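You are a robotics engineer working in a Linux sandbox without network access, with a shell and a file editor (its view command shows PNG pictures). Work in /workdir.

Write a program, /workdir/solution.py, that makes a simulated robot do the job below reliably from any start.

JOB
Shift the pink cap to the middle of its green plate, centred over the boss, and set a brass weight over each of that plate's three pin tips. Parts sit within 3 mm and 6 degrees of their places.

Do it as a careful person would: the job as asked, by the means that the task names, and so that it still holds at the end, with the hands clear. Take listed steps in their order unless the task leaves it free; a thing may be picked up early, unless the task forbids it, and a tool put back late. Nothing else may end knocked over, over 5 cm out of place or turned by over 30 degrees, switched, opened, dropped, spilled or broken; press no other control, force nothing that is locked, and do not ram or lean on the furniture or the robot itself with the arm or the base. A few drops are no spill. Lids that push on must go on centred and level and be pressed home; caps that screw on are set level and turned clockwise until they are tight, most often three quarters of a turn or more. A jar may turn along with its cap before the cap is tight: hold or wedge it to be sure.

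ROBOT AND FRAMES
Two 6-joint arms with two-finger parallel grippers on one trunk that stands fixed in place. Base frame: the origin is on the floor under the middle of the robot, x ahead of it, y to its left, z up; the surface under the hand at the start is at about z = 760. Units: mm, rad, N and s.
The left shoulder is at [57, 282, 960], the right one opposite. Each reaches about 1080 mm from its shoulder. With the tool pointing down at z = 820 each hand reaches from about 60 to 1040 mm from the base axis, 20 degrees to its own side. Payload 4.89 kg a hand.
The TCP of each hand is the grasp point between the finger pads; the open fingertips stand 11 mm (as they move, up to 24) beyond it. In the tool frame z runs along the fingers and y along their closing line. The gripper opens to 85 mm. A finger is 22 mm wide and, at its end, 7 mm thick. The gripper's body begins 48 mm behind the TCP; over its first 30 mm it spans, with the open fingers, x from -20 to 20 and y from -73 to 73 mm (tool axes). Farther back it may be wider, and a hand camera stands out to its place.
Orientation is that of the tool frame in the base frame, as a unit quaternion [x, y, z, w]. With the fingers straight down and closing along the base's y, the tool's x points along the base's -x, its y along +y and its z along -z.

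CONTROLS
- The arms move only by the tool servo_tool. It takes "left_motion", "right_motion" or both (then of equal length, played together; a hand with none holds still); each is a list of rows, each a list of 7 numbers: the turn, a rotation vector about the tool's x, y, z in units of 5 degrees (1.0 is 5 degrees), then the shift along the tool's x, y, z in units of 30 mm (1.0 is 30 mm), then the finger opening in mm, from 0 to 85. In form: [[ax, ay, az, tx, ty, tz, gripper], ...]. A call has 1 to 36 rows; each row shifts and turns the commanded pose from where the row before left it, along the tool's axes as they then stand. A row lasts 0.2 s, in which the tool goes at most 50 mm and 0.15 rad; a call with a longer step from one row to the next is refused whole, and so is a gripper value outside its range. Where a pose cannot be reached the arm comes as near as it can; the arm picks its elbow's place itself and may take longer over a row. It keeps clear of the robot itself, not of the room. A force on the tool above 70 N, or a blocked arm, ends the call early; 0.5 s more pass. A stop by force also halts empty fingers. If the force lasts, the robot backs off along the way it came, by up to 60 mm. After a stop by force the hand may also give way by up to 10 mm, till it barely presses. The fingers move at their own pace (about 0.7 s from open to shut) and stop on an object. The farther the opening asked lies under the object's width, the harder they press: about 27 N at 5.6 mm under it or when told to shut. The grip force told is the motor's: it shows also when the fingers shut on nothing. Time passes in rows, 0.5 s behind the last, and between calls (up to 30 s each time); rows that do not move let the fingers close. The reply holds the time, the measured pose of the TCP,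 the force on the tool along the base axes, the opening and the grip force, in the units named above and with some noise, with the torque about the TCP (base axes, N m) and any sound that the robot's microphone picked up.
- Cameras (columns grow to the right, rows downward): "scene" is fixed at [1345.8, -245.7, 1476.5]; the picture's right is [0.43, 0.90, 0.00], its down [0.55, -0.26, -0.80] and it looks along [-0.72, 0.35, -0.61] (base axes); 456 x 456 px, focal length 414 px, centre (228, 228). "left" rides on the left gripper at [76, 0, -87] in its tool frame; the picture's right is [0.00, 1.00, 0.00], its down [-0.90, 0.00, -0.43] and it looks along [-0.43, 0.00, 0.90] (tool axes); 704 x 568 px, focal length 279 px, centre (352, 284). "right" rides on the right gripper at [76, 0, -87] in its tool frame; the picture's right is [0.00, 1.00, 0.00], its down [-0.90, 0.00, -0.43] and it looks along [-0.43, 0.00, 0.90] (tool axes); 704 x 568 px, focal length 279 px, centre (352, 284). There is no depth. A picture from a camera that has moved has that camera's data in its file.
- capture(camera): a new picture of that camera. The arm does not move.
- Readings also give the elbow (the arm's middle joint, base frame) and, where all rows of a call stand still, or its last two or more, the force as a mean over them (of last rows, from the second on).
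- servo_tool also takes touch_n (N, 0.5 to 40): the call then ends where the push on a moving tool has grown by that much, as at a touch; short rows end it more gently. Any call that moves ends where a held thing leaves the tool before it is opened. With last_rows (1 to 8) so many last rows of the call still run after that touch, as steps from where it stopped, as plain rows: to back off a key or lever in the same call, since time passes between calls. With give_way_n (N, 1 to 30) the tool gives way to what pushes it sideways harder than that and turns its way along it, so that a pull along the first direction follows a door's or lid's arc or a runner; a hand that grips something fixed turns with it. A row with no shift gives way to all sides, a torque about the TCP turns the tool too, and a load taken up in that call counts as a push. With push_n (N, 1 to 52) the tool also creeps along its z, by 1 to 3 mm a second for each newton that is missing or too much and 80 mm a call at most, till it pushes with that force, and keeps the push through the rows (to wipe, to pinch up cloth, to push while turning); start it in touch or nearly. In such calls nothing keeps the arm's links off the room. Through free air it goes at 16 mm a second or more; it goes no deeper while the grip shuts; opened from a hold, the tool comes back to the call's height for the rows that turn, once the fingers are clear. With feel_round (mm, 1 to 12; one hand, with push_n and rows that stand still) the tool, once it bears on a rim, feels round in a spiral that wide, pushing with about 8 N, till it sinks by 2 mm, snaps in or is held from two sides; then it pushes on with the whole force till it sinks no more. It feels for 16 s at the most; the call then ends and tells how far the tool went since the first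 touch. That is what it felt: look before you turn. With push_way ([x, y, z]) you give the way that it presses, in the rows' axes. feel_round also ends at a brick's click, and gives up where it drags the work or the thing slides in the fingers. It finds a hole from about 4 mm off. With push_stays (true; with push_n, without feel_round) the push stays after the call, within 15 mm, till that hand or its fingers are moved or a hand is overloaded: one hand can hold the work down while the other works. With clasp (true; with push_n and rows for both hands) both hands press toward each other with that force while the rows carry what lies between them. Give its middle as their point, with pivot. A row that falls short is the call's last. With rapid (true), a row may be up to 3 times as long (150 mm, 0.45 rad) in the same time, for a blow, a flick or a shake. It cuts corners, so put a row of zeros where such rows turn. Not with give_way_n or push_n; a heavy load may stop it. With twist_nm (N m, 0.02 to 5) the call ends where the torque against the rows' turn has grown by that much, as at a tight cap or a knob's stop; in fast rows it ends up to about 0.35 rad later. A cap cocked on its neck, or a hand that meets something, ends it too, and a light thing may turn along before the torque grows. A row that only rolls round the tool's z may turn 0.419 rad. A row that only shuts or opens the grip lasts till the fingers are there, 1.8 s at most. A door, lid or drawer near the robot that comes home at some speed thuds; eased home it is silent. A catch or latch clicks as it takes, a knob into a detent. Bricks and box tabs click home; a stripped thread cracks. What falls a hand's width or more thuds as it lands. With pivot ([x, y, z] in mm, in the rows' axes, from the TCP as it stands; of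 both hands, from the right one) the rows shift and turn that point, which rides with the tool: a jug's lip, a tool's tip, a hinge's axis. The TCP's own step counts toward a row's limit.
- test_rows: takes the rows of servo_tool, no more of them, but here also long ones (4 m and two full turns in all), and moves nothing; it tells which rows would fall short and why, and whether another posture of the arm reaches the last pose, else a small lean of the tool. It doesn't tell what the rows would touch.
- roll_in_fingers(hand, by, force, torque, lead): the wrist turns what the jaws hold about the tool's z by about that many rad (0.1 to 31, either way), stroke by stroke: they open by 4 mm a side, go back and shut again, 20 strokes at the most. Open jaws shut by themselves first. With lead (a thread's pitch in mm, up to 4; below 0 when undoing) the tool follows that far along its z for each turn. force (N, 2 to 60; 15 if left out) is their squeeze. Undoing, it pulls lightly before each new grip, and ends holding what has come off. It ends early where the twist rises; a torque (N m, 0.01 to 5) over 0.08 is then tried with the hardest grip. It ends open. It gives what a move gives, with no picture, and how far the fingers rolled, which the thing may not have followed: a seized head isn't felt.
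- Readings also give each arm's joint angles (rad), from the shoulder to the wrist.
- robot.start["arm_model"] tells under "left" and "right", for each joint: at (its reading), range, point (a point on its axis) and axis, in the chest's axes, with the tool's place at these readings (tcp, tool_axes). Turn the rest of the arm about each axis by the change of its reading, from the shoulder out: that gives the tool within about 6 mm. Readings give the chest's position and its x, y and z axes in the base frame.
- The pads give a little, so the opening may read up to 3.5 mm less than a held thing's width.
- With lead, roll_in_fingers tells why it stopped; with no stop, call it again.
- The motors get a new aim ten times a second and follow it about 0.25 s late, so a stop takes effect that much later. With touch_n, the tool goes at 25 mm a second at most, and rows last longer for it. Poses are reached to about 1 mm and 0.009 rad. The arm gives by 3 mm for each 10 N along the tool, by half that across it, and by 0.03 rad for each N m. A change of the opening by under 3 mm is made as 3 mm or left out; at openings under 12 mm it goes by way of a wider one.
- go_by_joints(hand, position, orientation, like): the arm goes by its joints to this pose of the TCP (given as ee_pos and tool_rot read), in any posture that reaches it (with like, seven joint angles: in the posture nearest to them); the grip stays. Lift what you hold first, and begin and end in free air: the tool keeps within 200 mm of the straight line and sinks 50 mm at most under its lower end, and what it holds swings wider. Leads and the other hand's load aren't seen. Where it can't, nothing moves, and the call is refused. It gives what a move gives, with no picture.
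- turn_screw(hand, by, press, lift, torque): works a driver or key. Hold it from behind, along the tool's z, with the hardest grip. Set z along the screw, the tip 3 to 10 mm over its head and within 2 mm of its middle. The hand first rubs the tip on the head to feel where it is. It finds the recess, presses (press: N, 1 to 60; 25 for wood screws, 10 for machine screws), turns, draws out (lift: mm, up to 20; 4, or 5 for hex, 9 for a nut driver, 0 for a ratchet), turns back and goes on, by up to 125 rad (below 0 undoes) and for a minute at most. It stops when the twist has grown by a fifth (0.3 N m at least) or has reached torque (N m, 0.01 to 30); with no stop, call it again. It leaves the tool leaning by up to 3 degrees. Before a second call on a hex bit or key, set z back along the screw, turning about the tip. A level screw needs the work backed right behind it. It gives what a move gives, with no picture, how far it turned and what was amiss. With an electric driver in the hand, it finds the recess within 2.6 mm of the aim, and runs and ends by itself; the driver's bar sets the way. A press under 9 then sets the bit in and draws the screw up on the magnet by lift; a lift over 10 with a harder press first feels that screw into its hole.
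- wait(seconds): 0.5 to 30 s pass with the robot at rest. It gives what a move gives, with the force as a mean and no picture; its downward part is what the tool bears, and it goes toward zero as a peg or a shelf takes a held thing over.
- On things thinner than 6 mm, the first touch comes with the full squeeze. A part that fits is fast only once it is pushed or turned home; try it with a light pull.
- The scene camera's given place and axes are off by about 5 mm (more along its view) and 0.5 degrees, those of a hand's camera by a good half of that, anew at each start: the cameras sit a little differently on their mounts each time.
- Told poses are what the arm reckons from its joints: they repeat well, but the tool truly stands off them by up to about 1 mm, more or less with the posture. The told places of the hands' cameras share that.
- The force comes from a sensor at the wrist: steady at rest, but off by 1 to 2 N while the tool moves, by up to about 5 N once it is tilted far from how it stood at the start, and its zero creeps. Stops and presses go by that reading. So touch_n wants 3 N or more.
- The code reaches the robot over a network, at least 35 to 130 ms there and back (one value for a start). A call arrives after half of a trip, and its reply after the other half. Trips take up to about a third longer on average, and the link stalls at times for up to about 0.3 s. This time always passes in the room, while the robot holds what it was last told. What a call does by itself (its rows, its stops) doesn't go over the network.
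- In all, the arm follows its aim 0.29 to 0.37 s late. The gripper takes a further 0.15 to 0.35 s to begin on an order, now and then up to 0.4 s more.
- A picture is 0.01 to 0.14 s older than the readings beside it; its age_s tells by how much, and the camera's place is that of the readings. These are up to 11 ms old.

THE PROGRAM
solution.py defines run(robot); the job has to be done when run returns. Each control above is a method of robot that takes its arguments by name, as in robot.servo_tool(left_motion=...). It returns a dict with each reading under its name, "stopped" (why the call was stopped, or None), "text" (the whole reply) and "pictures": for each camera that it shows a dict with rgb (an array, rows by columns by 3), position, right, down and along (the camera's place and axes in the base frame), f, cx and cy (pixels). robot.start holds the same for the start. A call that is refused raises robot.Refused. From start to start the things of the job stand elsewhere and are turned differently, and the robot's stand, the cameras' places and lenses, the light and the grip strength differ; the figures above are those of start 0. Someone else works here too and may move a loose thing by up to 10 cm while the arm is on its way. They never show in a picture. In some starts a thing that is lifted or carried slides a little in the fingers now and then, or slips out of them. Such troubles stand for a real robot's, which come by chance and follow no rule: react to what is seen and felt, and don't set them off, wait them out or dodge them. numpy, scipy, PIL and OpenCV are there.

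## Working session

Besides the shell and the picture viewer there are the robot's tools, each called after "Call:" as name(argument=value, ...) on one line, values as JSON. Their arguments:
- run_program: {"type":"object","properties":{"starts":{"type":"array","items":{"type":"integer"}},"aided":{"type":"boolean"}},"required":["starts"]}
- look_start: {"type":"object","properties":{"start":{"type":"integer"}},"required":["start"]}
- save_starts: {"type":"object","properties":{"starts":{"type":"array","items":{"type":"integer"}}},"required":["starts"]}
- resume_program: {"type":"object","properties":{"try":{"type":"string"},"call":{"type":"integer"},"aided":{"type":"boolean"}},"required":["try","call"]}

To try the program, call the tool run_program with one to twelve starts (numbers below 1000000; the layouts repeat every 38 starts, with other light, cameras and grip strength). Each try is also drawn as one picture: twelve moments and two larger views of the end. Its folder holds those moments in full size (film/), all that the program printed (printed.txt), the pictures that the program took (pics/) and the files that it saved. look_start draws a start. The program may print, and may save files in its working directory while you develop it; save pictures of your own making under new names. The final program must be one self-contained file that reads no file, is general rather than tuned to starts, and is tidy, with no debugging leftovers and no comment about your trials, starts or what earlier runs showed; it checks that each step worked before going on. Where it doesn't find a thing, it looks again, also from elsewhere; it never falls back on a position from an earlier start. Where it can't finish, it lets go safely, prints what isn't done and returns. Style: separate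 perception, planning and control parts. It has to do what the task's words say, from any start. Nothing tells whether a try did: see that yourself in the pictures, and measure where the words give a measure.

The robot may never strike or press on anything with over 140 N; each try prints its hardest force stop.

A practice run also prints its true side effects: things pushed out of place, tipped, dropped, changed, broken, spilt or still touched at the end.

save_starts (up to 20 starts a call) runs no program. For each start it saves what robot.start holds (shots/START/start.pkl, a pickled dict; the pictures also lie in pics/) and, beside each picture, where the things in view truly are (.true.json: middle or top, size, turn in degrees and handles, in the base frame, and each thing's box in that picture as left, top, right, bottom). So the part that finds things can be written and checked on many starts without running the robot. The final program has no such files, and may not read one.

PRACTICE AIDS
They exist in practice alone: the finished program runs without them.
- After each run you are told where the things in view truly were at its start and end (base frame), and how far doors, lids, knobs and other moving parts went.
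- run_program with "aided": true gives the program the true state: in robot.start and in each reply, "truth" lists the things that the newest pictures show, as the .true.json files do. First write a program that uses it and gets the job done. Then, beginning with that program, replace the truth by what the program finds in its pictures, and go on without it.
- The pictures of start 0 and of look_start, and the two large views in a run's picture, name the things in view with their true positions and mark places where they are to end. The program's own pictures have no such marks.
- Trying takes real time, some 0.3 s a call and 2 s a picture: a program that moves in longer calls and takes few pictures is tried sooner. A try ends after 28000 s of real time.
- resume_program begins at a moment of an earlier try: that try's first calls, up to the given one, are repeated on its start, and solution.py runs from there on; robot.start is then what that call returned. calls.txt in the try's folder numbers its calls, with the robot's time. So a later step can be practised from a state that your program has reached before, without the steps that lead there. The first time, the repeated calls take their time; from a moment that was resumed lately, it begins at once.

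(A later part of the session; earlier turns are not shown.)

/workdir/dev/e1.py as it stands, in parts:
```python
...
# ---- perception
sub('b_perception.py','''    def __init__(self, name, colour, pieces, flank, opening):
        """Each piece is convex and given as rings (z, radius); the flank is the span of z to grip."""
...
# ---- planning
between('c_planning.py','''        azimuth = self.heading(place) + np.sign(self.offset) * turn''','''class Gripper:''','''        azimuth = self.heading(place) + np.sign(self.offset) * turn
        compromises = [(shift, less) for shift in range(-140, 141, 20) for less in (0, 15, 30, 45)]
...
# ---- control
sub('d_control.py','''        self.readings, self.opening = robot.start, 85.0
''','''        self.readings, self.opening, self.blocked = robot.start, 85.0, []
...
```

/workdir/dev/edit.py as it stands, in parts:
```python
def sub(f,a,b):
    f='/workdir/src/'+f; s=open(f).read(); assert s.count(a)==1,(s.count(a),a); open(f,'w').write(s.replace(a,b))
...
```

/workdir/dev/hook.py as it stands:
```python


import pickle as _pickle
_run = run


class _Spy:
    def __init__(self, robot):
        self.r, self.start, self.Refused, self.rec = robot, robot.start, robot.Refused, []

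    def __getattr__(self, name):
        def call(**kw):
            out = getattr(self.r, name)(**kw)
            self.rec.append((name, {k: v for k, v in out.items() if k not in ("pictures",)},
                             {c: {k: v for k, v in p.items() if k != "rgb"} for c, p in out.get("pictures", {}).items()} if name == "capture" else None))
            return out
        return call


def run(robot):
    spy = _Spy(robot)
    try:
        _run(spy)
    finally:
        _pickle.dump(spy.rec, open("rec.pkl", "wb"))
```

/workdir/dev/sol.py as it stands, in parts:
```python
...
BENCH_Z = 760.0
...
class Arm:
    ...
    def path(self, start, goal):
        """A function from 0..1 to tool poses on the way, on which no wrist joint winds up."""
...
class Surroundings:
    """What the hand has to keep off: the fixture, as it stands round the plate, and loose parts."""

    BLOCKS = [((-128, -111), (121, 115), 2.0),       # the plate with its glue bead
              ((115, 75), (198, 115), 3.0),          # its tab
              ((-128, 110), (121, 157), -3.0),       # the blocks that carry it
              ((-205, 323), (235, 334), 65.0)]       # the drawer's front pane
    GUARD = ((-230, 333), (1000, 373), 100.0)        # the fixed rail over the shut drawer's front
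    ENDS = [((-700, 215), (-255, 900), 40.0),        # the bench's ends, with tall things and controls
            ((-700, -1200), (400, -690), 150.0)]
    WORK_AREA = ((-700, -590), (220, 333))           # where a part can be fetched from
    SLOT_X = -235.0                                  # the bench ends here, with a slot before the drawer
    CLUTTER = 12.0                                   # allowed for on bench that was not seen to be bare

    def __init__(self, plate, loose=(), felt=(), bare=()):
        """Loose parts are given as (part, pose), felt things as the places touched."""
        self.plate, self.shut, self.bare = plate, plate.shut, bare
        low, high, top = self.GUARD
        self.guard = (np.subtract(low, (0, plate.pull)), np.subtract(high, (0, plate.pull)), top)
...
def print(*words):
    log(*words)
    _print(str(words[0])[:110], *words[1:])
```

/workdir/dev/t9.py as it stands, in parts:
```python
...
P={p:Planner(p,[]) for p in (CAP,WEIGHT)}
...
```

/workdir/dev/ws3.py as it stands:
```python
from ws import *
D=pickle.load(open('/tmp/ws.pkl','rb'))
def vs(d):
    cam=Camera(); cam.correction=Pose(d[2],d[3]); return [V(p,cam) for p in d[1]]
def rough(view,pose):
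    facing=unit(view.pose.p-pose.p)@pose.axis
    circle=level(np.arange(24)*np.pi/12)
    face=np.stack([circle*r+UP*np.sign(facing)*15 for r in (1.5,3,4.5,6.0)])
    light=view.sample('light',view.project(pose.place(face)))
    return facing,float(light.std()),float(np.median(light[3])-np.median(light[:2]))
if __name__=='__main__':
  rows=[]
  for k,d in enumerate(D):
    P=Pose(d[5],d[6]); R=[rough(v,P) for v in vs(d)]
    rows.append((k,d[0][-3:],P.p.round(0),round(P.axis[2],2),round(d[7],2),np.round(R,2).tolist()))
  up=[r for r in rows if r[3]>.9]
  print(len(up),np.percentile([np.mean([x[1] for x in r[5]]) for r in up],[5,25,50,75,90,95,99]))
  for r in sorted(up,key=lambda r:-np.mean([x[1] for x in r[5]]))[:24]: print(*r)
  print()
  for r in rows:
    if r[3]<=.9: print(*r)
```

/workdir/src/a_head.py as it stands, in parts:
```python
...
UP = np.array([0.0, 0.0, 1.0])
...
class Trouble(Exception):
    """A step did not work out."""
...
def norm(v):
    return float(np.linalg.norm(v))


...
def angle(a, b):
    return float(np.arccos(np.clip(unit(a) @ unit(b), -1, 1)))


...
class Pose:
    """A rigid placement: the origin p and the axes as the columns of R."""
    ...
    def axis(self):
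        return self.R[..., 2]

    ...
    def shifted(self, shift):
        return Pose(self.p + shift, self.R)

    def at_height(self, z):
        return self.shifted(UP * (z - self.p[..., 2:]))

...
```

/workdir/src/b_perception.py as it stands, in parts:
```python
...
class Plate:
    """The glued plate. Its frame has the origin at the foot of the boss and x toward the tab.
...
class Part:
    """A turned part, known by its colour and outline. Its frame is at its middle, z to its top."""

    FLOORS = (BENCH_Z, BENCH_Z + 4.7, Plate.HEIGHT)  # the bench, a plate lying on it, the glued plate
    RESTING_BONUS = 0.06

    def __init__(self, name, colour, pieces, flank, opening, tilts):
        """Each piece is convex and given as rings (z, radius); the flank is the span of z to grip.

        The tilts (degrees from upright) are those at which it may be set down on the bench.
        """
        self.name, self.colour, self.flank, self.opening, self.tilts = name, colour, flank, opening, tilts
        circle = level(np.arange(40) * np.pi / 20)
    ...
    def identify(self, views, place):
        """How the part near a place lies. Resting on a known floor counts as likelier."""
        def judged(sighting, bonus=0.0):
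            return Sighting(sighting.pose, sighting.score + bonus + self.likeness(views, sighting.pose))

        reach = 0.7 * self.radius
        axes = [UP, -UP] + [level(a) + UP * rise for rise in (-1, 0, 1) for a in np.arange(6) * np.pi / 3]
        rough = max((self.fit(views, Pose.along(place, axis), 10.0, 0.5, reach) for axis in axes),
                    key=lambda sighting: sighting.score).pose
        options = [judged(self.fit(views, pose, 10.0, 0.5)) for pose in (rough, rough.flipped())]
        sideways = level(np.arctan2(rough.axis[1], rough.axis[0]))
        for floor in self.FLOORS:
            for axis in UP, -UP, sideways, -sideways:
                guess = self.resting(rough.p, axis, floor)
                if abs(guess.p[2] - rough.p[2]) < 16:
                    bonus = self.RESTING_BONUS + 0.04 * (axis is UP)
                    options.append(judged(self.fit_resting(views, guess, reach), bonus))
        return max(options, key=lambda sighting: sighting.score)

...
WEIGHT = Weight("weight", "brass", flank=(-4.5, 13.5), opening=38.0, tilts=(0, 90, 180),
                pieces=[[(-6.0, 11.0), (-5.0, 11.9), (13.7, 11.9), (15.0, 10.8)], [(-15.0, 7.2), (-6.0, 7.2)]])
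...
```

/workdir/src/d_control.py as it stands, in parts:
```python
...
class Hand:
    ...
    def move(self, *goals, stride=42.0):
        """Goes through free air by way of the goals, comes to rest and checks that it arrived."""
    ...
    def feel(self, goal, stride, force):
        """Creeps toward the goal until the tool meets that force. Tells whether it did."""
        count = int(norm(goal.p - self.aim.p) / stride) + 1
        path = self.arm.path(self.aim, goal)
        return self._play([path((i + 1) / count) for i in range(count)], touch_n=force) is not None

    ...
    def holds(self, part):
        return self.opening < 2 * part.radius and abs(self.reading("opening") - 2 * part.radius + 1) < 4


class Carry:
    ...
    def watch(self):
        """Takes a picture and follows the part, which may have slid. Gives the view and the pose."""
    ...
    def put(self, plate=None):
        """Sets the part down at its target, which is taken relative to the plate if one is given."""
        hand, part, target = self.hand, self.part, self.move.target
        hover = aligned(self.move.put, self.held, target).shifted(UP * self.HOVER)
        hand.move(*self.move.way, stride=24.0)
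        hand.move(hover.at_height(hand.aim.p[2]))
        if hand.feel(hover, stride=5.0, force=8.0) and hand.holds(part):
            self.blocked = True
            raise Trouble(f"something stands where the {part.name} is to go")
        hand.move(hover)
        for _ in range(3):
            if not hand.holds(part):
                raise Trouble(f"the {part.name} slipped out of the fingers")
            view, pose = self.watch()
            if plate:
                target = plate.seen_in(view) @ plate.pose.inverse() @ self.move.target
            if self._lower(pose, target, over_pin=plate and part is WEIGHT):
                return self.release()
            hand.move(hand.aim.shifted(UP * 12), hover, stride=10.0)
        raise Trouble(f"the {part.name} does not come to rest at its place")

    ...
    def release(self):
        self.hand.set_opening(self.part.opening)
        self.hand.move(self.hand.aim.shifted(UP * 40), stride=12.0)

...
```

```bash
cd /workdir; cat > /tmp/e.py <<'E'
import sys; sys.path.insert(0,'/workdir/dev')
from edit import *
D='d_control.py'
sub(D,'''        if hand.feel(hover, stride=5.0, force=8.0) and hand.holds(part):
            self.blocked = True
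            raise Trouble(f"something stands where the {part.name} is to go")
        hand.move(hover)
        for _ in range(3):
            if not hand.holds(part):
                raise Trouble(f"the {part.name} slipped out of the fingers")
            view, pose = self.watch()
''','''        self.blocked = hand.feel(hover, stride=5.0, force=8.0) and hand.holds(part)
        if self.blocked:
            raise Trouble(f"something stands where the {part.name} is to go")
        for _ in range(3):
            if not hand.holds(part):
                raise Trouble(f"the {part.name} slipped out of the fingers")
            hand.move(hand.aim.at_height(hover.p[2]), hover, stride=10.0)
            view, pose = self.watch()
''')
sub(D,'''                return self.release()
            hand.move(hand.aim.shifted(UP * 12), hover, stride=10.0)
''','''                return self.release()
''')
E
python /tmp/e.py; sh dev/build.sh; cd dev; cat > ws4.py <<'E'
from ws3 import *
from multiprocessing import Pool
def f(k):
    d=D[k]; s=WEIGHT.identify(vs(d),d[4]); P=Pose(d[5],d[6])
    if norm(s.pose.p-P.p)>1.5 or angle(s.pose.axis,P.axis)>.1 or abs(s.score-d[7])>.1: return (k,d[0][-3:],P.p.round(0),P.axis.round(2),round(d[7],2),'->',s.pose.p.round(0),s.pose.axis.round(2),round(s.score,2))
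if __name__=='__main__':
    with Pool(2) as P:
        for o in P.imap(f,range(len(D))):
            if o: print(*o)
E
OMP_NUM_THREADS=1 OPENBLAS_NUM_THREADS=1 python ws4.py; OMP_NUM_THREADS=1 OPENBLAS_NUM_THREADS=1 python t9.py | cut -c1-230
```

```text
0 t11 [ 554. -132.  775.] [-0.  0.  1.] 0.83 -> [ 551. -133.  780.] [ 0. -0.  1.] 0.84
6 t12 [ 575. -185.  775.] [-0.  0.  1.] 0.66 -> [ 573. -183.  780.] [-0.  0.  1.] 0.72
8 t12 [ 376. -138.  775.] [ 0. -0.  1.] 0.59 -> [ 374. -136.  780.] [ 0. -0.  1.] 0.66
9 t12 [ 376. -138.  775.] [-0.  0.  1.] 0.59 -> [ 374. -136.  780.] [ 0. -0.  1.] 0.64
19 t12 [981. 196. 817.] [ 0. -0. -1.] 0.67 -> [980. 197. 817.] [-0.  0.  1.] 0.61
30 rt5 [ 737. -180.  776.] [-1.    0.08  0.  ] 0.91 -> [ 737. -180.  777.] [-1.    0.08  0.  ] 1.06
44 rt9 [1046.  183.  772.] [-1.    0.03 -0.  ] 0.69 -> [1045.  181.  777.] [-1.    0.03  0.  ] 0.64
53 rt9 [433. 202. 772.] [-0.23  0.97 -0.  ] 0.66 -> [435. 204. 776.] [-0.23  0.97 -0.  ] 0.67
55 rt9 [1052.  183.  772.] [-1.    0.05 -0.  ] 0.72 -> [1046.  183.  772.] [ 1.   -0.03 -0.  ] 0.54
57 171 [625. -61. 775.] [-0. -0.  1.] 0.82 -> [625. -62. 780.] [-0. -0.  1.] 0.85
58 171 [ 513. -242.  775.] [-0. -0.  1.] 0.81 -> [ 513. -244.  780.] [-0.  0.  1.] 0.84
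105 178 [ 462. -155.  775.] [ 0. -0.  1.] 0.67 -> [ 462. -149.  780.] [0. 0. 1.] 0.68
126 182 [ 723. -116.  776.] [0. 0. 1.] 0.91 -> [ 724. -115.  780.] [-0. -0.  1.] 0.91
177 191 [549. -28. 775.] [-0.  0.  1.] 0.91 -> [546. -29. 780.] [-0.  0.  1.] 0.92
268 214 [602. -21. 775.] [ 0. -0.  1.] 0.76 -> [605. -19. 780.] [-0. -0.  1.] 0.77
271 214 [601. -21. 775.] [ 0. -0.  1.] 0.75 -> [604. -19. 779.] [-0. -0.  1.] 0.81
308 196 [ 703. -167.  780.] [0. 0. 1.] 0.83 -> [ 703. -167.  780.] [-0. -0.  1.] 1.02
319 196 [1069. -189.  710.] [-0.32 -0.62 -0.71] 0.61 -> [1067. -192.  706.] [0.22 0.64 0.73] 0.57
342 196 [1069. -189.  710.] [-0.28 -0.62 -0.73] 0.59 -> [1067. -192.  706.] [0.18 0.65 0.74] 0.56
366 200 [741.  32. 775.] [ 0. -0.  1.] 0.98 -> [742.  32. 780.] [-0.  0. -1.] 1.08
372 200 [546.  89. 775.] [ 0. -0.  1.] 0.62 -> [545.  86. 780.] [ 0. -0.  1.] 0.52
378 200 [547.  89. 775.] [ 0. -0.  1.] 0.57 -> [547.  90. 780.] [-0.  0. -1.] 0.46
0 | cl 5.3 t0 (-39,15)(-33,15) s35 | wl 2.9 t0 (-51,50)(-30,50) s26 | wl 1.9 t0 (-87,40)(-27,40) s31 | wl 0.8 t0 (-60,0)(-42,0) s62 
1 | cl 3.7 t0 (-57,0)(-33,0) s86 | wl 1.4 t0 (-66,15)(-36,15) s31 | wl 1.4 t0 (-57,15)(-30,15) s55 | wl 0.8 t0 (-63,0)(-39,0) s173 
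2 | cl 5.3 t0 (-39,15)(-27,15) s26 | wl 4.5 t0 (-66,50)(-27,50) s13 | wl 2.1 t0 (-72,40)(-21,40) s26 | wl 0.8 t0 (-69,0)(-45,0) s44 
3 | cl 3.7 t0 (-45,0)(-33,0) s36 | wl 1.7 t0 (-63,25)(-21,25) s25 | wl 1.4 t0 (-60,20)(-27,20) s25 | wl 0.8 t0 (-69,0)(-39,0) s125 
4 | cl 6.6 t0 (-33,35)(-39,35) s26 | DRAWER | DRAWER | wl 1.4 t0 (-60,15)(-45,15) s41 
5 | cl 4.9 t0 (-42,10)(-42,10) s36 | wl 1.9 t0 (-72,40)(-30,40) s25 | wl 1.7 t0 (-66,30)(-33,30) s30 | wl 0.8 t0 (-78,0)(-48,0) s68 
6 | cl 3.7 t0 (-48,0)(-45,0) s29 | wl 1.7 t0 (-81,35)(-48,35) s30 | wl 1.4 t0 (-75,20)(-42,20) s25 | wl 0.8 t0 (-81,0)(-54,0) s87 
7 | cl 3.7 t0 (-48,0)(-42,0) s47 | wl 1.6 t0 (-69,25)(-33,25) s25 | wl 1.4 t0 (-48,20)(-39,20) s41 | wl 0.8 t0 (-81,0)(-51,0) s112 
8 | cl 6.7 t0 (-45,25)(-42,25) s27 | wr 10.0 t0 (-129,55)(27,55) s2 | wl 4.1 t0 (-81,50)(-27,50) s18 | wl 1.4 t0 (-72,15)(-51,15) s61 
9 | cl 3.7 t0 (-42,0)(-39,0) s62 | wl 1.5 t0 (-72,20)(-27,20) s25 | wl 1.4 t0 (-66,15)(-36,15) s34 | wl 0.8 t0 (-63,0)(-48,0) s135 
10 | cl 1.2 t180 (-33,5)(-30,5) s479 | cl 4.6 t60 (-60,-50)(120,70) s200 | cl 5.0 t0 (-30,10)(-21,10) s25 | wl 2.0 t0 (-51,45)(-33,45) s26 | wl 2.0 t0 (-60,35)(-24,35) s25 | wl 0.8 t0 (-57,0)(-39,0) s77 
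11 | cl 3.7 t0 (-42,0)(-39,0) s63 | wl 1.5 t0 (-75,20)(-27,20) s25 | wl 1.4 t0 (-66,15)(-36,15) s36 | wl 0.8 t0 (-75,0)(-48,0) s135 
12 | cl 3.7 t0 (-66,0)(-39,0) s63 | wl 1.4 t0 (-72,20)(-33,20) s26 | wl 1.4 t0 (-69,15)(-36,15) s37 | wl 0.8 t0 (-78,0)(-48,0) s135 
13 | cl 1.2 t180 (-90,-15)(-54,-15) s323 | cl 4.6 t60 (-75,-50)(120,70) s104 | cl 5.7 t0 (-48,20)(-39,20) s26 | wl 7.4 t0 (-75,55)(-30,55) s4 | wl 2.4 t0 (-57,45)(-24,45) s25 | wl 0.9 t0 (-72,0)(-48,0) s25 
14 | cl 4.8 t0 (-126,5)(-39,5) s32 | wl 1.7 t0 (-78,35)(-36,35) s25 | wl 1.7 t0 (-75,25)(-30,25) s26 | wl 0.8 t0 (-54,0)(-45,0) s89 
15 | cl 1.1 t180 (-42,15)(-48,15) s455 | cl 4.6 t60 (-75,-50)(120,70) s104 | cl 5.7 t0 (-48,20)(-39,20) s26 | wl 7.4 t0 (-81,55)(-30,55) s4 | wl 2.1 t0 (-72,45)(-24,45) s25 | wl 0.9 t0 (-69,0)(-48,0) s25 
16 | cl 5.3 t0 (-33,10)(-24,10) s25 | wl 2.3 t0 (-144,45)(-33,45) s26 | wl 2.0 t0 (-69,35)(-24,35) s26 | wl 0.8 t0 (-57,0)(-39,0) s77 
17 | cl 3.7 t0 (-39,0)(-36,0) s75 | wl 1.4 t0 (-60,20)(-39,20) s36 | wl 1.4 t0 (-69,15)(-33,15) s45 | wl 0.8 t0 (-69,0)(-42,0) s155 
18 | cl 3.7 t0 (-36,0)(-36,0) s27 | wl 1.6 t0 (-69,30)(-33,30) s26 | wl 1.7 t0 (-69,25)(-33,25) s33 | wl 0.8 t0 (-60,0)(-42,0) s109 
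19 | cl 1.5 t180 (-90,0)(-54,0) s471 | cl 4.6 t60 (-84,-50)(120,70) s176 | cl 3.7 t0 (-54,0)(-42,0) s47 | wl 1.6 t0 (-60,25)(-30,25) s26 | wl 1.4 t0 (-75,15)(-33,15) s26 | wl 0.8 t0 (-81,0)(-51,0) s112 
20 | cl 3.7 t0 (-33,0)(-33,0) s36 | wl 1.6 t0 (-63,25)(-21,25) s25 | wl 1.4 t0 (-63,20)(-27,20) s26 | wl 0.8 t0 (-48,0)(-39,0) s125 
21 | cl 3.7 t0 (-48,0)(-42,0) s47 | wl 1.6 t0 (-69,25)(-33,25) s25 | wl 1.4 t0 (-81,20)(-39,20) s41 | wl 0.8 t0 (-72,0)(-51,0) s112 
22 | cl 5.3 t0 (-45,10)(-42,10) s34 | wl 2.2 t0 (-81,40)(-30,40) s25 | wl 1.8 t0 (-72,30)(-33,30) s31 | wl 0.8 t0 (-69,0)(-48,0) s68 
23 | cl 4.3 t0 (-30,0)(-33,0) s86 | wl 1.4 t0 (-66,15)(-36,15) s31 | wl 1.4 t0 (-63,15)(-30,15) s53 | wl 0.8 t0 (-57,0)(-39,0) s173 
24 | cl 6.7 t0 (-33,25)(-21,25) s25 | DRAWER | wl 6.1 t0 (-57,50)(-18,50) s4 | wl 1.1 t0 (-57,5)(-42,5) s32 
25 | cl 3.7 t0 (-36,0)(-36,0) s76 | wl 1.4 t0 (-72,20)(-39,20) s36 | wl 1.4 t0 (-69,15)(-33,15) s47 | wl 0.8 t0 (-66,0)(-42,0) s155 
26 | cl 1.3 t180 (-33,20)(-90,20) s498 | cl 4.6 t60 (-87,-50)(120,70) s137 | cl 3.7 t0 (-60,0)(-45,0) s29 | wl 1.7 t0 (-72,35)(-48,35) s30 | wl 1.4 t0 (-69,20)(-42,20) s25 | wl 1.0 t0 (-78,5)(-54,5) s105 
27 | cl 3.7 t0 (-48,0)(-45,0) s29 | wl 2.0 t0 (-78,35)(-48,35) s30 | wl 1.4 t0 (-72,20)(-42,20) s25 | wl 0.8 t0 (-75,0)(-54,0) s87 
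28 | cl 3.7 t0 (-39,0)(-33,0) s86 | wl 1.4 t0 (-42,15)(-36,15) s31 | wl 1.4 t0 (-66,10)(-33,10) s28 | wl 0.8 t0 (-54,0)(-39,0) s173 
29 | cl 3.7 t0 (-33,0)(-33,0) s36 | wl 1.7 t0 (-66,25)(-21,25) s25 | wl 1.4 t0 (-57,20)(-24,20) s25 | wl 0.8 t0 (-48,0)(-39,0) s125 
30 | cl 3.7 t0 (-51,0)(-45,0) s29 | wl 1.7 t0 (-75,35)(-48,35) s29 | wl 1.4 t0 (-72,20)(-42,20) s25 | wl 0.8 t0 (-84,0)(-54,0) s87 
31 | cl 3.7 t0 (-39,0)(-33,0) s86 | wl 1.4 t0 (-66,15)(-36,15) s31 | wl 1.4 t0 (-69,15)(-30,15) s53 | wl 0.8 t0 (-63,0)(-39,0) s173 
32 | cl 3.7 t0 (-39,0)(-33,0) s86 | wl 1.4 t0 (-69,15)(-36,15) s31 | wl 1.4 t0 (-63,10)(-33,10) s28 | wl 0.8 t0 (-69,0)(-39,0) s173 
33 | cl 1.3 t180 (-30,-5)(-48,-5) s479 | cl 4.6 t60 (-78,-50)(120,70) s213 | cl 3.9 t0 (-48,0)(-39,0) s59 | wl 1.4 t0 (-72,20)(-33,20) s25 | wl 1.4 t0 (-75,15)(-36,15) s34 | wl 0.8 t0 (-66,0)(-48,0) s135 
34 | cl 1.2 t180 (-33,5)(-30,5) s479 | cl 4.6 t60 (-60,-50)(120,70) s200 | cl 4.9 t0 (-30,10)(-24,10) s25 | wl 2.0 t0 (-54,45)(-33,45) s26 | wl 2.0 t0 (-63,35)(-24,35) s26 | wl 0.8 t0 (-66,0)(-39,0) s77 
35 | cl 5.6 t0 (-39,5)(-39,5) s30 | wl 2.0 t0 (-66,35)(-36,35) s26 | wl 1.6 t0 (-84,25)(-30,25) s26 | wl 0.8 t0 (-75,0)(-45,0) s90 
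36 | cl 1.2 t180 (-69,-15)(-48,-15) s461 | cl 4.6 t60 (-72,-50)(120,70) s249 | cl 4.9 t0 (-45,-10)(-36,-10) s37 | wl 1.4 t0 (-66,20)(-39,20) s36 | wl 1.4 t0 (-69,15)(-33,15) s45 | wl 0.8 t0 (-66,0)(-42,0) s155 
37 | cl 1.2 t180 (-90,-15)(-54,-15) s434 | cl 4.6 t60 (-78,-50)(120,70) s213 | cl 3.9 t0 (-48,0)(-39,0) s59 | wl 1.5 t0 (-63,20)(-27,20) s25 | wl 1.4 t0 (-72,15)(-36,15) s35 | wl 0.8 t0 (-72,0)(-48,0) s135 
```

```bash
cd /workdir; cat > /tmp/e.py <<'E'
import sys; sys.path.insert(0,'/workdir/dev')
from edit import *
B='b_perception.py'
sub(B,'''    FLOORS = (BENCH_Z, BENCH_Z + 4.7, Plate.HEIGHT)  # the bench, a plate lying on it, the glued plate
''','''    FLOORS = {BENCH_Z: 1.0, Plate.HEIGHT: 1.0, BENCH_Z + 4.7: 0.45}  # how likely each is; the last is the blank plate
''')
sub(B,'''        for floor in self.FLOORS:
''','''        for floor, likelihood in self.FLOORS.items():
''')
sub(B,'''bonus = self.RESTING_BONUS + 0.04 * (axis is UP)''','''bonus = self.RESTING_BONUS * likelihood + 0.04 * (axis is UP)''')
E
python /tmp/e.py; cd dev; export OMP_NUM_THREADS=1 OPENBLAS_NUM_THREADS=1; cat src_v5/*.py log.py > sol.py; python t9.py 0 2 8 10 13 24 | cut -c1-230; cd ..; sh dev/build.sh; cd dev; python ws4.py
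```

```text
0 | cl 5.3 t0 (-39,15)(-33,15) s35 | wl 2.9 t0 (-51,50)(-30,50) s26 | wl 1.9 t0 (-87,40)(-27,40) s31 | wl 0.8 t0 (-60,0)(-42,0) s62 
2 | cl 5.3 t0 (-39,15)(-27,15) s26 | wl 4.5 t0 (-66,50)(-27,50) s13 | wl 2.1 t0 (-72,40)(-21,40) s26 | wl 0.8 t0 (-69,0)(-45,0) s44 
8 | cl 6.7 t0 (-45,25)(-42,25) s27 | wr 9.8 t0 (78,55)(27,55) s2 | wl 4.1 t0 (-81,50)(-27,50) s18 | wl 1.4 t0 (-72,15)(-51,15) s61 
10 | cl 1.2 t180 (-33,5)(-30,5) s479 | cl 4.6 t60 (-60,-50)(120,70) s200 | cl 5.0 t0 (-30,10)(-21,10) s25 | wl 2.0 t0 (-51,45)(-33,45) s26 | wl 2.0 t0 (-60,35)(-24,35) s25 | wl 0.8 t0 (-57,0)(-39,0) s77 
13 | cl 1.2 t180 (-90,-15)(-54,-15) s323 | cl 4.6 t60 (-75,-50)(120,70) s104 | cl 5.7 t0 (-48,20)(-39,20) s26 | wl 7.4 t0 (-75,55)(-30,55) s4 | wl 2.4 t0 (-57,45)(-24,45) s25 | wl 0.9 t0 (-72,0)(-48,0) s25 
24 | cl 6.7 t0 (-33,25)(-21,25) s25 | DRAWER | wl 6.1 t0 (-57,50)(-18,50) s4 | wl 1.1 t0 (-57,5)(-42,5) s32 
19 t12 [981. 196. 817.] [ 0. -0. -1.] 0.67 -> [980. 197. 817.] [-0.  0.  1.] 0.61
44 rt9 [1046.  183.  772.] [-1.    0.03 -0.  ] 0.69 -> [1044.  183.  772.] [ 0.91  0.02 -0.42] 0.64
55 rt9 [1052.  183.  772.] [-1.    0.05 -0.  ] 0.72 -> [1046.  183.  772.] [ 1.   -0.03 -0.  ] 0.54
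308 196 [ 703. -167.  780.] [0. 0. 1.] 0.83 -> [ 703. -167.  780.] [-0. -0.  1.] 0.94
319 196 [1069. -189.  710.] [-0.32 -0.62 -0.71] 0.61 -> [1067. -192.  706.] [0.22 0.64 0.73] 0.57
342 196 [1069. -189.  710.] [-0.28 -0.62 -0.73] 0.59 -> [1067. -192.  706.] [0.18 0.65 0.74] 0.56
366 200 [741.  32. 775.] [ 0. -0.  1.] 0.98 -> [742.  32. 780.] [-0.  0. -1.] 1.0
372 200 [546.  89. 775.] [ 0. -0.  1.] 0.62 -> [547.  90. 772.] [0.8  0.61 0.  ] 0.5
378 200 [547.  89. 775.] [ 0. -0.  1.] 0.57 -> [546.  89. 775.] [ 0.1  -0.03  1.  ] 0.41
```

```bash
cd /workdir; cat > /tmp/e.py <<'E'
import sys; sys.path.insert(0,'/workdir/dev')
from edit import *
C='c_planning.py'
sub(C,'''            ((-700, -1200), (400, -690), 150.0)]
''','''            ((-700, -1200), (400, -690), 40.0),
            ((-290, -1200), (400, -740), 150.0)]
''')
E
python /tmp/e.py; sh dev/build.sh; cd dev; python t9.py 8 | cut -c1-230; cd ..; cat dev/sol.py dev/hook.py > solution.py
```

```text
8 | cl 6.7 t0 (-45,25)(-42,25) s27 | wr 9.8 t0 (78,55)(27,55) s2 | wl 4.1 t0 (-81,50)(-27,50) s18 | wl 1.4 t0 (-72,15)(-51,15) s61 
```

Call:
run_program(starts=[200,196,204,312,308,328,317,306,327])

```text
start 200: the program ran to its end; ended at 572 s after 286 calls; force stops 0; side effects: none; picture: runs/027_start200/film.png
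truly, at the start (base frame, mm): pink cap middle [756.0, 255.0, 772.0], turned -13.0 degrees; brass weight middle [546.0, 88.0, 775.0], turned -53.0 degrees; brass weight middle [605.0, -65.0, 775.0], turned 46.0 degrees; brass weight middle [669.0, -13.0, 775.0], turned -71.0 degrees; batch card middle [665.0, 285.0, 760.0], its own corners [[607.0, 215.0, 760.0], [712.0, 208.0, 760.0], [723.0, 355.0, 760.0], [618.0, 362.0, 760.0]], 100% lying open; ink pad middle [665.0, 445.0, 768.0], turned -90.0 degrees; hex key middle [650.0, 115.0, 762.0], turned -65.0 degrees; sponge middle [660.0, -270.0, 776.0]; rubber stamp middle [685.0, 560.0, 799.0], turned -85.0 degrees
truly, at the end (base frame, mm): pink cap middle [980.0, 274.0, 815.0], turned 156.0 degrees; brass weight middle [371.0, 501.0, 772.0], turned -55.0 degrees; brass weight middle [1079.0, 298.0, 817.0], turned 82.0 degrees; brass weight middle [1078.0, 181.0, 817.0], turned 22.0 degrees; scrap tin middle [635.0, -635.0, 785.0], turned -90.0 degrees
truly, parts that move: short fixture drawer slides from 0 (shut) to 420 (open) mm: 0 at the start, 0 to 0 on the way, 0 at the end; bench scale tare button slides from 0 (shut) to 2 (open) mm: -0 at the start, -0 to -0 on the way, -0 at the end; glue pump slides from 0 (shut) to 13 (open) mm: -0 at the start, -0 to -0 on the way, -0 at the end
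Trouble: the weight is no longer where it was seen.
Trouble: stopped in row 8 (left hand): the held thing left the tool.
Trouble: stopped in row 11 (left hand): the held thing left the tool.
Trouble: stopped in row 24 (left hand): the held thing left the tool.
There is no weight that can be taken.
There is no weight that can be taken.
Not done: a weight over the near corner pin.

start 196: the program ran to its end; ended at 269 s after 128 calls; force stops 0; side effects: none; picture: runs/027_start196/film.png
truly, at the start (base frame, mm): pink cap middle [778.0, 48.0, 817.0], turned 55.0 degrees; brass weight middle [558.0, -188.0, 775.0], turned -96.0 degrees; brass weight middle [505.0, -236.0, 775.0], turned -147.0 degrees; brass weight middle [443.0, -244.0, 775.0], turned -154.0 degrees; sponge middle [560.0, -470.0, 776.0]; batch card middle [565.0, 85.0, 760.0], its own corners [[507.0, 15.0, 760.0], [612.0, 7.0, 760.0], [623.0, 155.0, 760.0], [518.0, 162.0, 760.0]], 100% lying open; ink pad middle [565.0, 245.0, 768.0], turned -90.0 degrees; blank left-hand green plate middle [773.0, -261.0, 767.0], turned -88.0 degrees; rubber stamp middle [585.0, 360.0, 799.0], turned -85.0 degrees; bench scale tare button middle [701.0, -596.0, 779.0], slid to -0.0 (shut 0.0, open 2.0); hex key middle [550.0, -85.0, 762.0], turned -65.0 degrees; bench scale middle [800.0, -525.0, 769.0], turned -90.0 degrees; sample cup middle [610.0, -660.0, 793.0], turned -90.0 degrees; glued left-hand green plate middle [917.0, 76.0, 805.0], turned -90.0 degrees
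truly, at the end (base frame, mm): pink cap middle [882.0, 72.0, 815.0], turned -176.0 degrees; brass weight middle [978.0, 98.0, 817.0], turned -70.0 degrees; brass weight middle [978.0, -20.0, 817.0], turned -124.0 degrees; brass weight middle [768.0, -20.0, 817.0], turned -112.0 degrees; sample cup middle [610.0, -660.0, 793.0], turned -90.0 degrees; sponge middle [560.0, -470.0, 776.0]; scrap tin middle [535.0, -835.0, 785.0], turned -90.0 degrees; sample cup middle [650.0, -745.0, 793.0], turned -90.0 degrees
truly, parts that move: bench scale tare button slides from 0 (shut) to 2 (open) mm: -0 at the start, -0 to -0 on the way, -0 at the end; short fixture drawer slides from 0 (shut) to 420 (open) mm: 0 at the start, 0 to 0 on the way, 0 at the end
Trouble: the weight is no longer where it was seen.
Trouble: stopped in row 4 (left hand): the held thing left the tool.
Done: the cap and the three weights are in place.

start 204: the program ran to its end; ended at 351 s after 167 calls; force stops 0; side effects: none; picture: runs/027_start204/film.png
truly, at the start (base frame, mm): pink cap middle [801.0, 71.0, 796.0], turned -173.0 degrees; brass weight middle [447.0, -238.0, 775.0], turned 104.0 degrees; brass weight middle [398.0, -44.0, 775.0], turned -153.0 degrees; brass weight middle [450.0, -45.0, 775.0], turned -132.0 degrees; ink pad middle [615.0, 345.0, 768.0], turned -90.0 degrees; rubber stamp middle [635.0, 460.0, 799.0], turned -85.0 degrees; sponge middle [610.0, -370.0, 776.0]; batch card middle [615.0, 185.0, 760.0], its own corners [[558.0, 115.0, 760.0], [662.0, 107.0, 760.0], [673.0, 255.0, 760.0], [568.0, 262.0, 760.0]], 100% lying open; bench scale tare button middle [751.0, -496.0, 779.0], slid to -0.0 (shut 0.0, open 2.0); sample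 cup middle [660.0, -560.0, 793.0], turned -90.0 degrees; bench scale middle [850.0, -425.0, 769.0], turned -90.0 degrees; blank left-hand green plate middle [823.0, -161.0, 767.0], turned -88.0 degrees; glued left-hand green plate middle [967.0, 176.0, 805.0], turned -90.0 degrees; hex key middle [600.0, 15.0, 762.0], turned -65.0 degrees; sample cup middle [700.0, -645.0, 793.0], turned -90.0 degrees; short fixture drawer middle [941.0, 305.0, 750.0], slid to 0.0 (shut 0.0, open 420.0)
truly, at the end (base frame, mm): pink cap middle [932.0, 174.0, 815.0], turned -75.0 degrees; brass weight middle [817.0, 81.0, 817.0], turned 144.0 degrees; brass weight middle [1028.0, 81.0, 817.0], turned -144.0 degrees; brass weight middle [1028.0, 198.0, 817.0], turned 6.0 degrees; scrap tin middle [585.0, -735.0, 785.0], turned -90.0 degrees; sample cup middle [660.0, -560.0, 793.0], turned -90.0 degrees; rubber stamp middle [635.0, 460.0, 799.0], turned -85.0 degrees; mixing stick middle [683.0, -750.0, 831.0], turned -90.0 degrees
truly, parts that move: bench scale tare button slides from 0 (shut) to 2 (open) mm: -0 at the start, -0 to -0 on the way, -0 at the end; short fixture drawer slides from 0 (shut) to 420 (open) mm: 0 at the start, 0 to 0 on the way, 0 at the end
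Trouble: stopped in row 24 (left hand): the held thing left the tool.
Trouble: stopped in row 19 (left hand): the held thing left the tool.
Trouble: stopped in row 5 (left hand): the held thing left the tool.
Trouble: stopped in row 5 (left hand): the held thing left the tool.
Done: the cap and the three weights are in place.

start 312: the program ran to its end; ended at 504 s after 227 calls; force stops 0; side effects: none; picture: runs/027_start312/film.png
truly, at the start (base frame, mm): pink cap middle [861.0, 49.0, 816.0], turned -171.0 degrees; brass weight middle [546.0, -261.0, 775.0], turned 123.0 degrees; brass weight middle [630.0, -387.0, 775.0], turned 83.0 degrees; brass weight middle [666.0, -284.0, 775.0], turned 53.0 degrees; sponge middle [660.0, -470.0, 776.0]; batch card middle [665.0, 85.0, 760.0], its own corners [[607.0, 15.0, 760.0], [712.0, 7.0, 760.0], [723.0, 155.0, 760.0], [618.0, 162.0, 760.0]], 100% lying open; ink pad middle [665.0, 245.0, 768.0], turned -90.0 degrees; hex key middle [650.0, -85.0, 762.0], turned -65.0 degrees; blank left-hand green plate middle [873.0, -261.0, 767.0], turned -88.0 degrees; sample cup middle [710.0, -660.0, 793.0], turned -90.0 degrees; rubber stamp middle [685.0, 360.0, 799.0], turned -85.0 degrees
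truly, at the end (base frame, mm): pink cap middle [983.0, 74.0, 815.0], turned 177.0 degrees; brass weight middle [1078.0, 98.0, 817.0], turned -104.0 degrees; brass weight middle [867.0, -19.0, 817.0], turned 110.0 degrees; brass weight middle [1078.0, -19.0, 817.0], turned 44.0 degrees
truly, parts that move: short fixture drawer slides from 0 (shut) to 420 (open) mm: 0 at the start, 0 to 0 on the way, 0 at the end; bench scale tare button slides from 0 (shut) to 2 (open) mm: -0 at the start, -0 to -0 on the way, -0 at the end
Trouble: stopped in row 5 (left hand): the held thing left the tool.
Trouble: stopped in row 7 (left hand): the held thing left the tool.
Trouble: the weight is no longer where it was seen.
Done: the cap and the three weights are in place.

start 308: the program ran to its end; ended at 430 s after 165 calls; force stops 0; side effects: none; picture: runs/027_start308/film.png
truly, at the start (base frame, mm): pink cap middle [921.0, 164.0, 817.0], turned 55.0 degrees; brass weight middle [690.0, -122.0, 775.0], turned -71.0 degrees; brass weight middle [634.0, -124.0, 775.0], turned -59.0 degrees; brass weight middle [584.0, -67.0, 775.0], turned -69.0 degrees; ink pad middle [715.0, 295.0, 768.0], turned -90.0 degrees; sponge middle [710.0, -420.0, 776.0]; rubber stamp middle [735.0, 410.0, 799.0], turned -85.0 degrees; batch card middle [715.0, 135.0, 760.0], its own corners [[658.0, 65.0, 760.0], [762.0, 57.0, 760.0], [773.0, 205.0, 760.0], [668.0, 212.0, 760.0]], 100% lying open; hex key middle [700.0, -35.0, 762.0], turned -65.0 degrees
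truly, at the end (base frame, mm): pink cap middle [1032.0, 123.0, 815.0], turned 52.0 degrees; brass weight middle [1128.0, 30.0, 817.0], turned -2.0 degrees; brass weight middle [917.0, 30.0, 817.0], turned -13.0 degrees; brass weight middle [1128.0, 148.0, 817.0], turned 46.0 degrees
truly, parts that move: short fixture drawer slides from 0 (shut) to 420 (open) mm: 0 at the start, 0 to 158.9 on the way, 0 at the end
Trouble: stopped in row 8 (left hand): the held thing left the tool.
Done: the cap and the three weights are in place.

start 328: the program ran to its end; ended at 314 s after 129 calls; force stops 0; side effects: none; picture: runs/027_start328/film.png
truly, at the start (base frame, mm): pink cap middle [910.0, 254.0, 816.0], turned 123.0 degrees; brass weight middle [675.0, -45.0, 775.0], turned 155.0 degrees; brass weight middle [614.0, -154.0, 775.0], turned 55.0 degrees; brass weight middle [602.0, -21.0, 775.0], turned -87.0 degrees; sponge middle [710.0, -320.0, 776.0]; blank left-hand green plate middle [923.0, -111.0, 767.0], turned -88.0 degrees; hex key middle [700.0, 65.0, 762.0], turned -65.0 degrees; bench scale tare button middle [851.0, -446.0, 779.0], slid to -0.0 (shut 0.0, open 2.0); sample cup middle [760.0, -510.0, 793.0], turned -90.0 degrees; batch card middle [715.0, 235.0, 760.0], its own corners [[658.0, 165.0, 760.0], [762.0, 157.0, 760.0], [773.0, 305.0, 760.0], [668.0, 312.0, 760.0]], 100% lying open; ink pad middle [715.0, 395.0, 768.0], turned -90.0 degrees; bench scale middle [950.0, -375.0, 769.0], turned -90.0 degrees
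truly, at the end (base frame, mm): pink cap middle [1030.0, 225.0, 815.0], turned 137.0 degrees; brass weight middle [1128.0, 248.0, 817.0], turned -115.0 degrees; brass weight middle [1128.0, 131.0, 817.0], turned 98.0 degrees; brass weight middle [917.0, 130.0, 817.0], turned -69.0 degrees
truly, parts that move: bench scale tare button slides from 0 (shut) to 2 (open) mm: -0 at the start, -0 to -0 on the way, -0 at the end; short fixture drawer slides from 0 (shut) to 420 (open) mm: 0 at the start, 0 to 159.3 on the way, 0 at the end
Done: the cap and the three weights are in place.

start 317: the program ran to its end; ended at 339 s after 143 calls; force stops 0; side effects: none; picture: runs/027_start317/film.png
truly, at the start (base frame, mm): pink cap middle [789.0, -37.0, 771.0], turned -154.0 degrees; brass weight middle [646.0, -160.0, 775.0], turned 101.0 degrees; brass weight middle [568.0, -236.0, 775.0], turned 153.0 degrees; brass weight middle [634.0, -266.0, 775.0], turned -117.0 degrees; sponge middle [660.0, -420.0, 776.0]; sample cup middle [710.0, -610.0, 793.0], turned -90.0 degrees; bench scale tare button middle [801.0, -546.0, 779.0], slid to -0.0 (shut 0.0, open 2.0); batch card middle [665.0, 135.0, 760.0], its own corners [[607.0, 65.0, 760.0], [712.0, 58.0, 760.0], [723.0, 205.0, 760.0], [618.0, 212.0, 760.0]], 100% lying open; ink pad middle [665.0, 295.0, 768.0], turned -90.0 degrees; sample cup middle [750.0, -695.0, 793.0], turned -90.0 degrees; bench scale middle [900.0, -475.0, 769.0], turned -90.0 degrees; blank left-hand green plate middle [873.0, -211.0, 767.0], turned -88.0 degrees; rubber stamp middle [685.0, 410.0, 799.0], turned -85.0 degrees; hex key middle [650.0, -35.0, 762.0], turned -65.0 degrees; scrap tin middle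 [635.0, -785.0, 785.0], turned -90.0 degrees; glue pump middle [968.0, -665.0, 934.0], slid to -0.0 (shut 0.0, open 13.0)
truly, at the end (base frame, mm): pink cap middle [981.0, 124.0, 815.0], turned 15.0 degrees; brass weight middle [1078.0, 31.0, 817.0], turned 144.0 degrees; brass weight middle [867.0, 30.0, 817.0], turned -162.0 degrees; brass weight middle [1078.0, 149.0, 817.0], turned -12.0 degrees
truly, parts that move: bench scale tare button slides from 0 (shut) to 2 (open) mm: -0 at the start, -0 to -0 on the way, -0 at the end; glue pump slides from 0 (shut) to 13 (open) mm: -0 at the start, -0 to -0 on the way, -0 at the end; short fixture drawer slides from 0 (shut) to 420 (open) mm: 0 at the start, 0 to 0 on the way, 0 at the end
Trouble: stopped in row 7 (left hand): the held thing left the tool.
Done: the cap and the three weights are in place.

start 306: the program ran to its end; ended at 280 s after 132 calls; force stops 0; side effects: none; picture: runs/027_start306/film.png
truly, at the start (base frame, mm): pink cap middle [872.0, 162.0, 817.0], turned -11.0 degrees; brass weight middle [632.0, -104.0, 775.0], turned 151.0 degrees; brass weight middle [573.0, -212.0, 775.0], turned -113.0 degrees; brass weight middle [653.0, -205.0, 775.0], turned -23.0 degrees; batch card middle [665.0, 185.0, 760.0], its own corners [[608.0, 115.0, 760.0], [712.0, 107.0, 760.0], [723.0, 255.0, 760.0], [618.0, 262.0, 760.0]], 100% lying open; ink pad middle [665.0, 345.0, 768.0], turned -90.0 degrees; sponge middle [660.0, -370.0, 776.0]; hex key middle [650.0, 15.0, 762.0], turned -65.0 degrees; rubber stamp middle [685.0, 460.0, 799.0], turned -85.0 degrees
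truly, at the end (base frame, mm): pink cap middle [981.0, 173.0, 815.0], turned -5.0 degrees; brass weight middle [867.0, 80.0, 817.0], turned 162.0 degrees; brass weight middle [1078.0, 198.0, 817.0], turned -62.0 degrees; brass weight middle [1079.0, 81.0, 817.0], turned 52.0 degrees; scrap tin middle [635.0, -735.0, 785.0], turned -90.0 degrees
truly, parts that move: short fixture drawer slides from 0 (shut) to 420 (open) mm: 0 at the start, 0 to 0 on the way, 0 at the end; bench scale tare button slides from 0 (shut) to 2 (open) mm: -0 at the start, -0 to -0 on the way, -0 at the end
Trouble: stopped in row 7 (left hand): the held thing left the tool.
Trouble: stopped in row 15 (left hand): the held thing left the tool.
Done: the cap and the three weights are in place.

start 327: the program ran to its end; ended at 239 s after 110 calls; force stops 0; side effects: none; picture: runs/027_start327/film.png
truly, at the start (base frame, mm): pink cap middle [905.0, 287.0, 815.0], turned -20.0 degrees; brass weight middle [533.0, -95.0, 775.0], turned 39.0 degrees; brass weight middle [497.0, -46.0, 775.0], turned 18.0 degrees; brass weight middle [536.0, 22.0, 775.0], turned -98.0 degrees; ink pad middle [565.0, 445.0, 768.0], turned -90.0 degrees; batch card middle [565.0, 285.0, 760.0], its own corners [[508.0, 215.0, 760.0], [612.0, 207.0, 760.0], [623.0, 355.0, 760.0], [518.0, 362.0, 760.0]], 100% lying open; rubber stamp middle [585.0, 560.0, 799.0], turned -85.0 degrees; sponge middle [560.0, -270.0, 776.0]; glued left-hand green plate middle [917.0, 276.0, 805.0], turned -90.0 degrees; hex key middle [550.0, 115.0, 762.0], turned -65.0 degrees; blank left-hand green plate middle [773.0, -61.0, 767.0], turned -88.0 degrees; short fixture drawer middle [891.0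, 405.0, 750.0], slid to 0.0 (shut 0.0, open 420.0); bench scale tare button middle [701.0, -396.0, 779.0], slid to -0.0 (shut 0.0, open 2.0); sample cup middle [610.0, -460.0, 793.0], turned -90.0 degrees
truly, at the end (base frame, mm): pink cap middle [882.0, 274.0, 815.0], turned -23.0 degrees; brass weight middle [767.0, 181.0, 817.0], turned 65.0 degrees; brass weight middle [979.0, 298.0, 817.0], turned 51.0 degrees; brass weight middle [977.0, 181.0, 817.0], turned -76.0 degrees; scrap tin middle [535.0, -635.0, 785.0], turned -90.0 degrees; mixing stick middle [633.0, -650.0, 831.0], turned -90.0 degrees; rubber stamp middle [585.0, 560.0, 799.0], turned -85.0 degrees; ink pad middle [565.0, 445.0, 768.0], turned -90.0 degrees; stick pot middle [650.0, -650.0, 797.0], turned -90.0 degrees; sample cup middle [610.0, -460.0, 793.0], turned -90.0 degrees; sample cup middle [650.0, -545.0, 793.0], turned -90.0 degrees
truly, parts that move: short fixture drawer slides from 0 (shut) to 420 (open) mm: 0 at the start, 0 to 0 on the way, 0 at the end; bench scale tare button slides from 0 (shut) to 2 (open) mm: -0 at the start, -0 to -0 on the way, -0 at the end
Done: the cap and the three weights are in place.
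```

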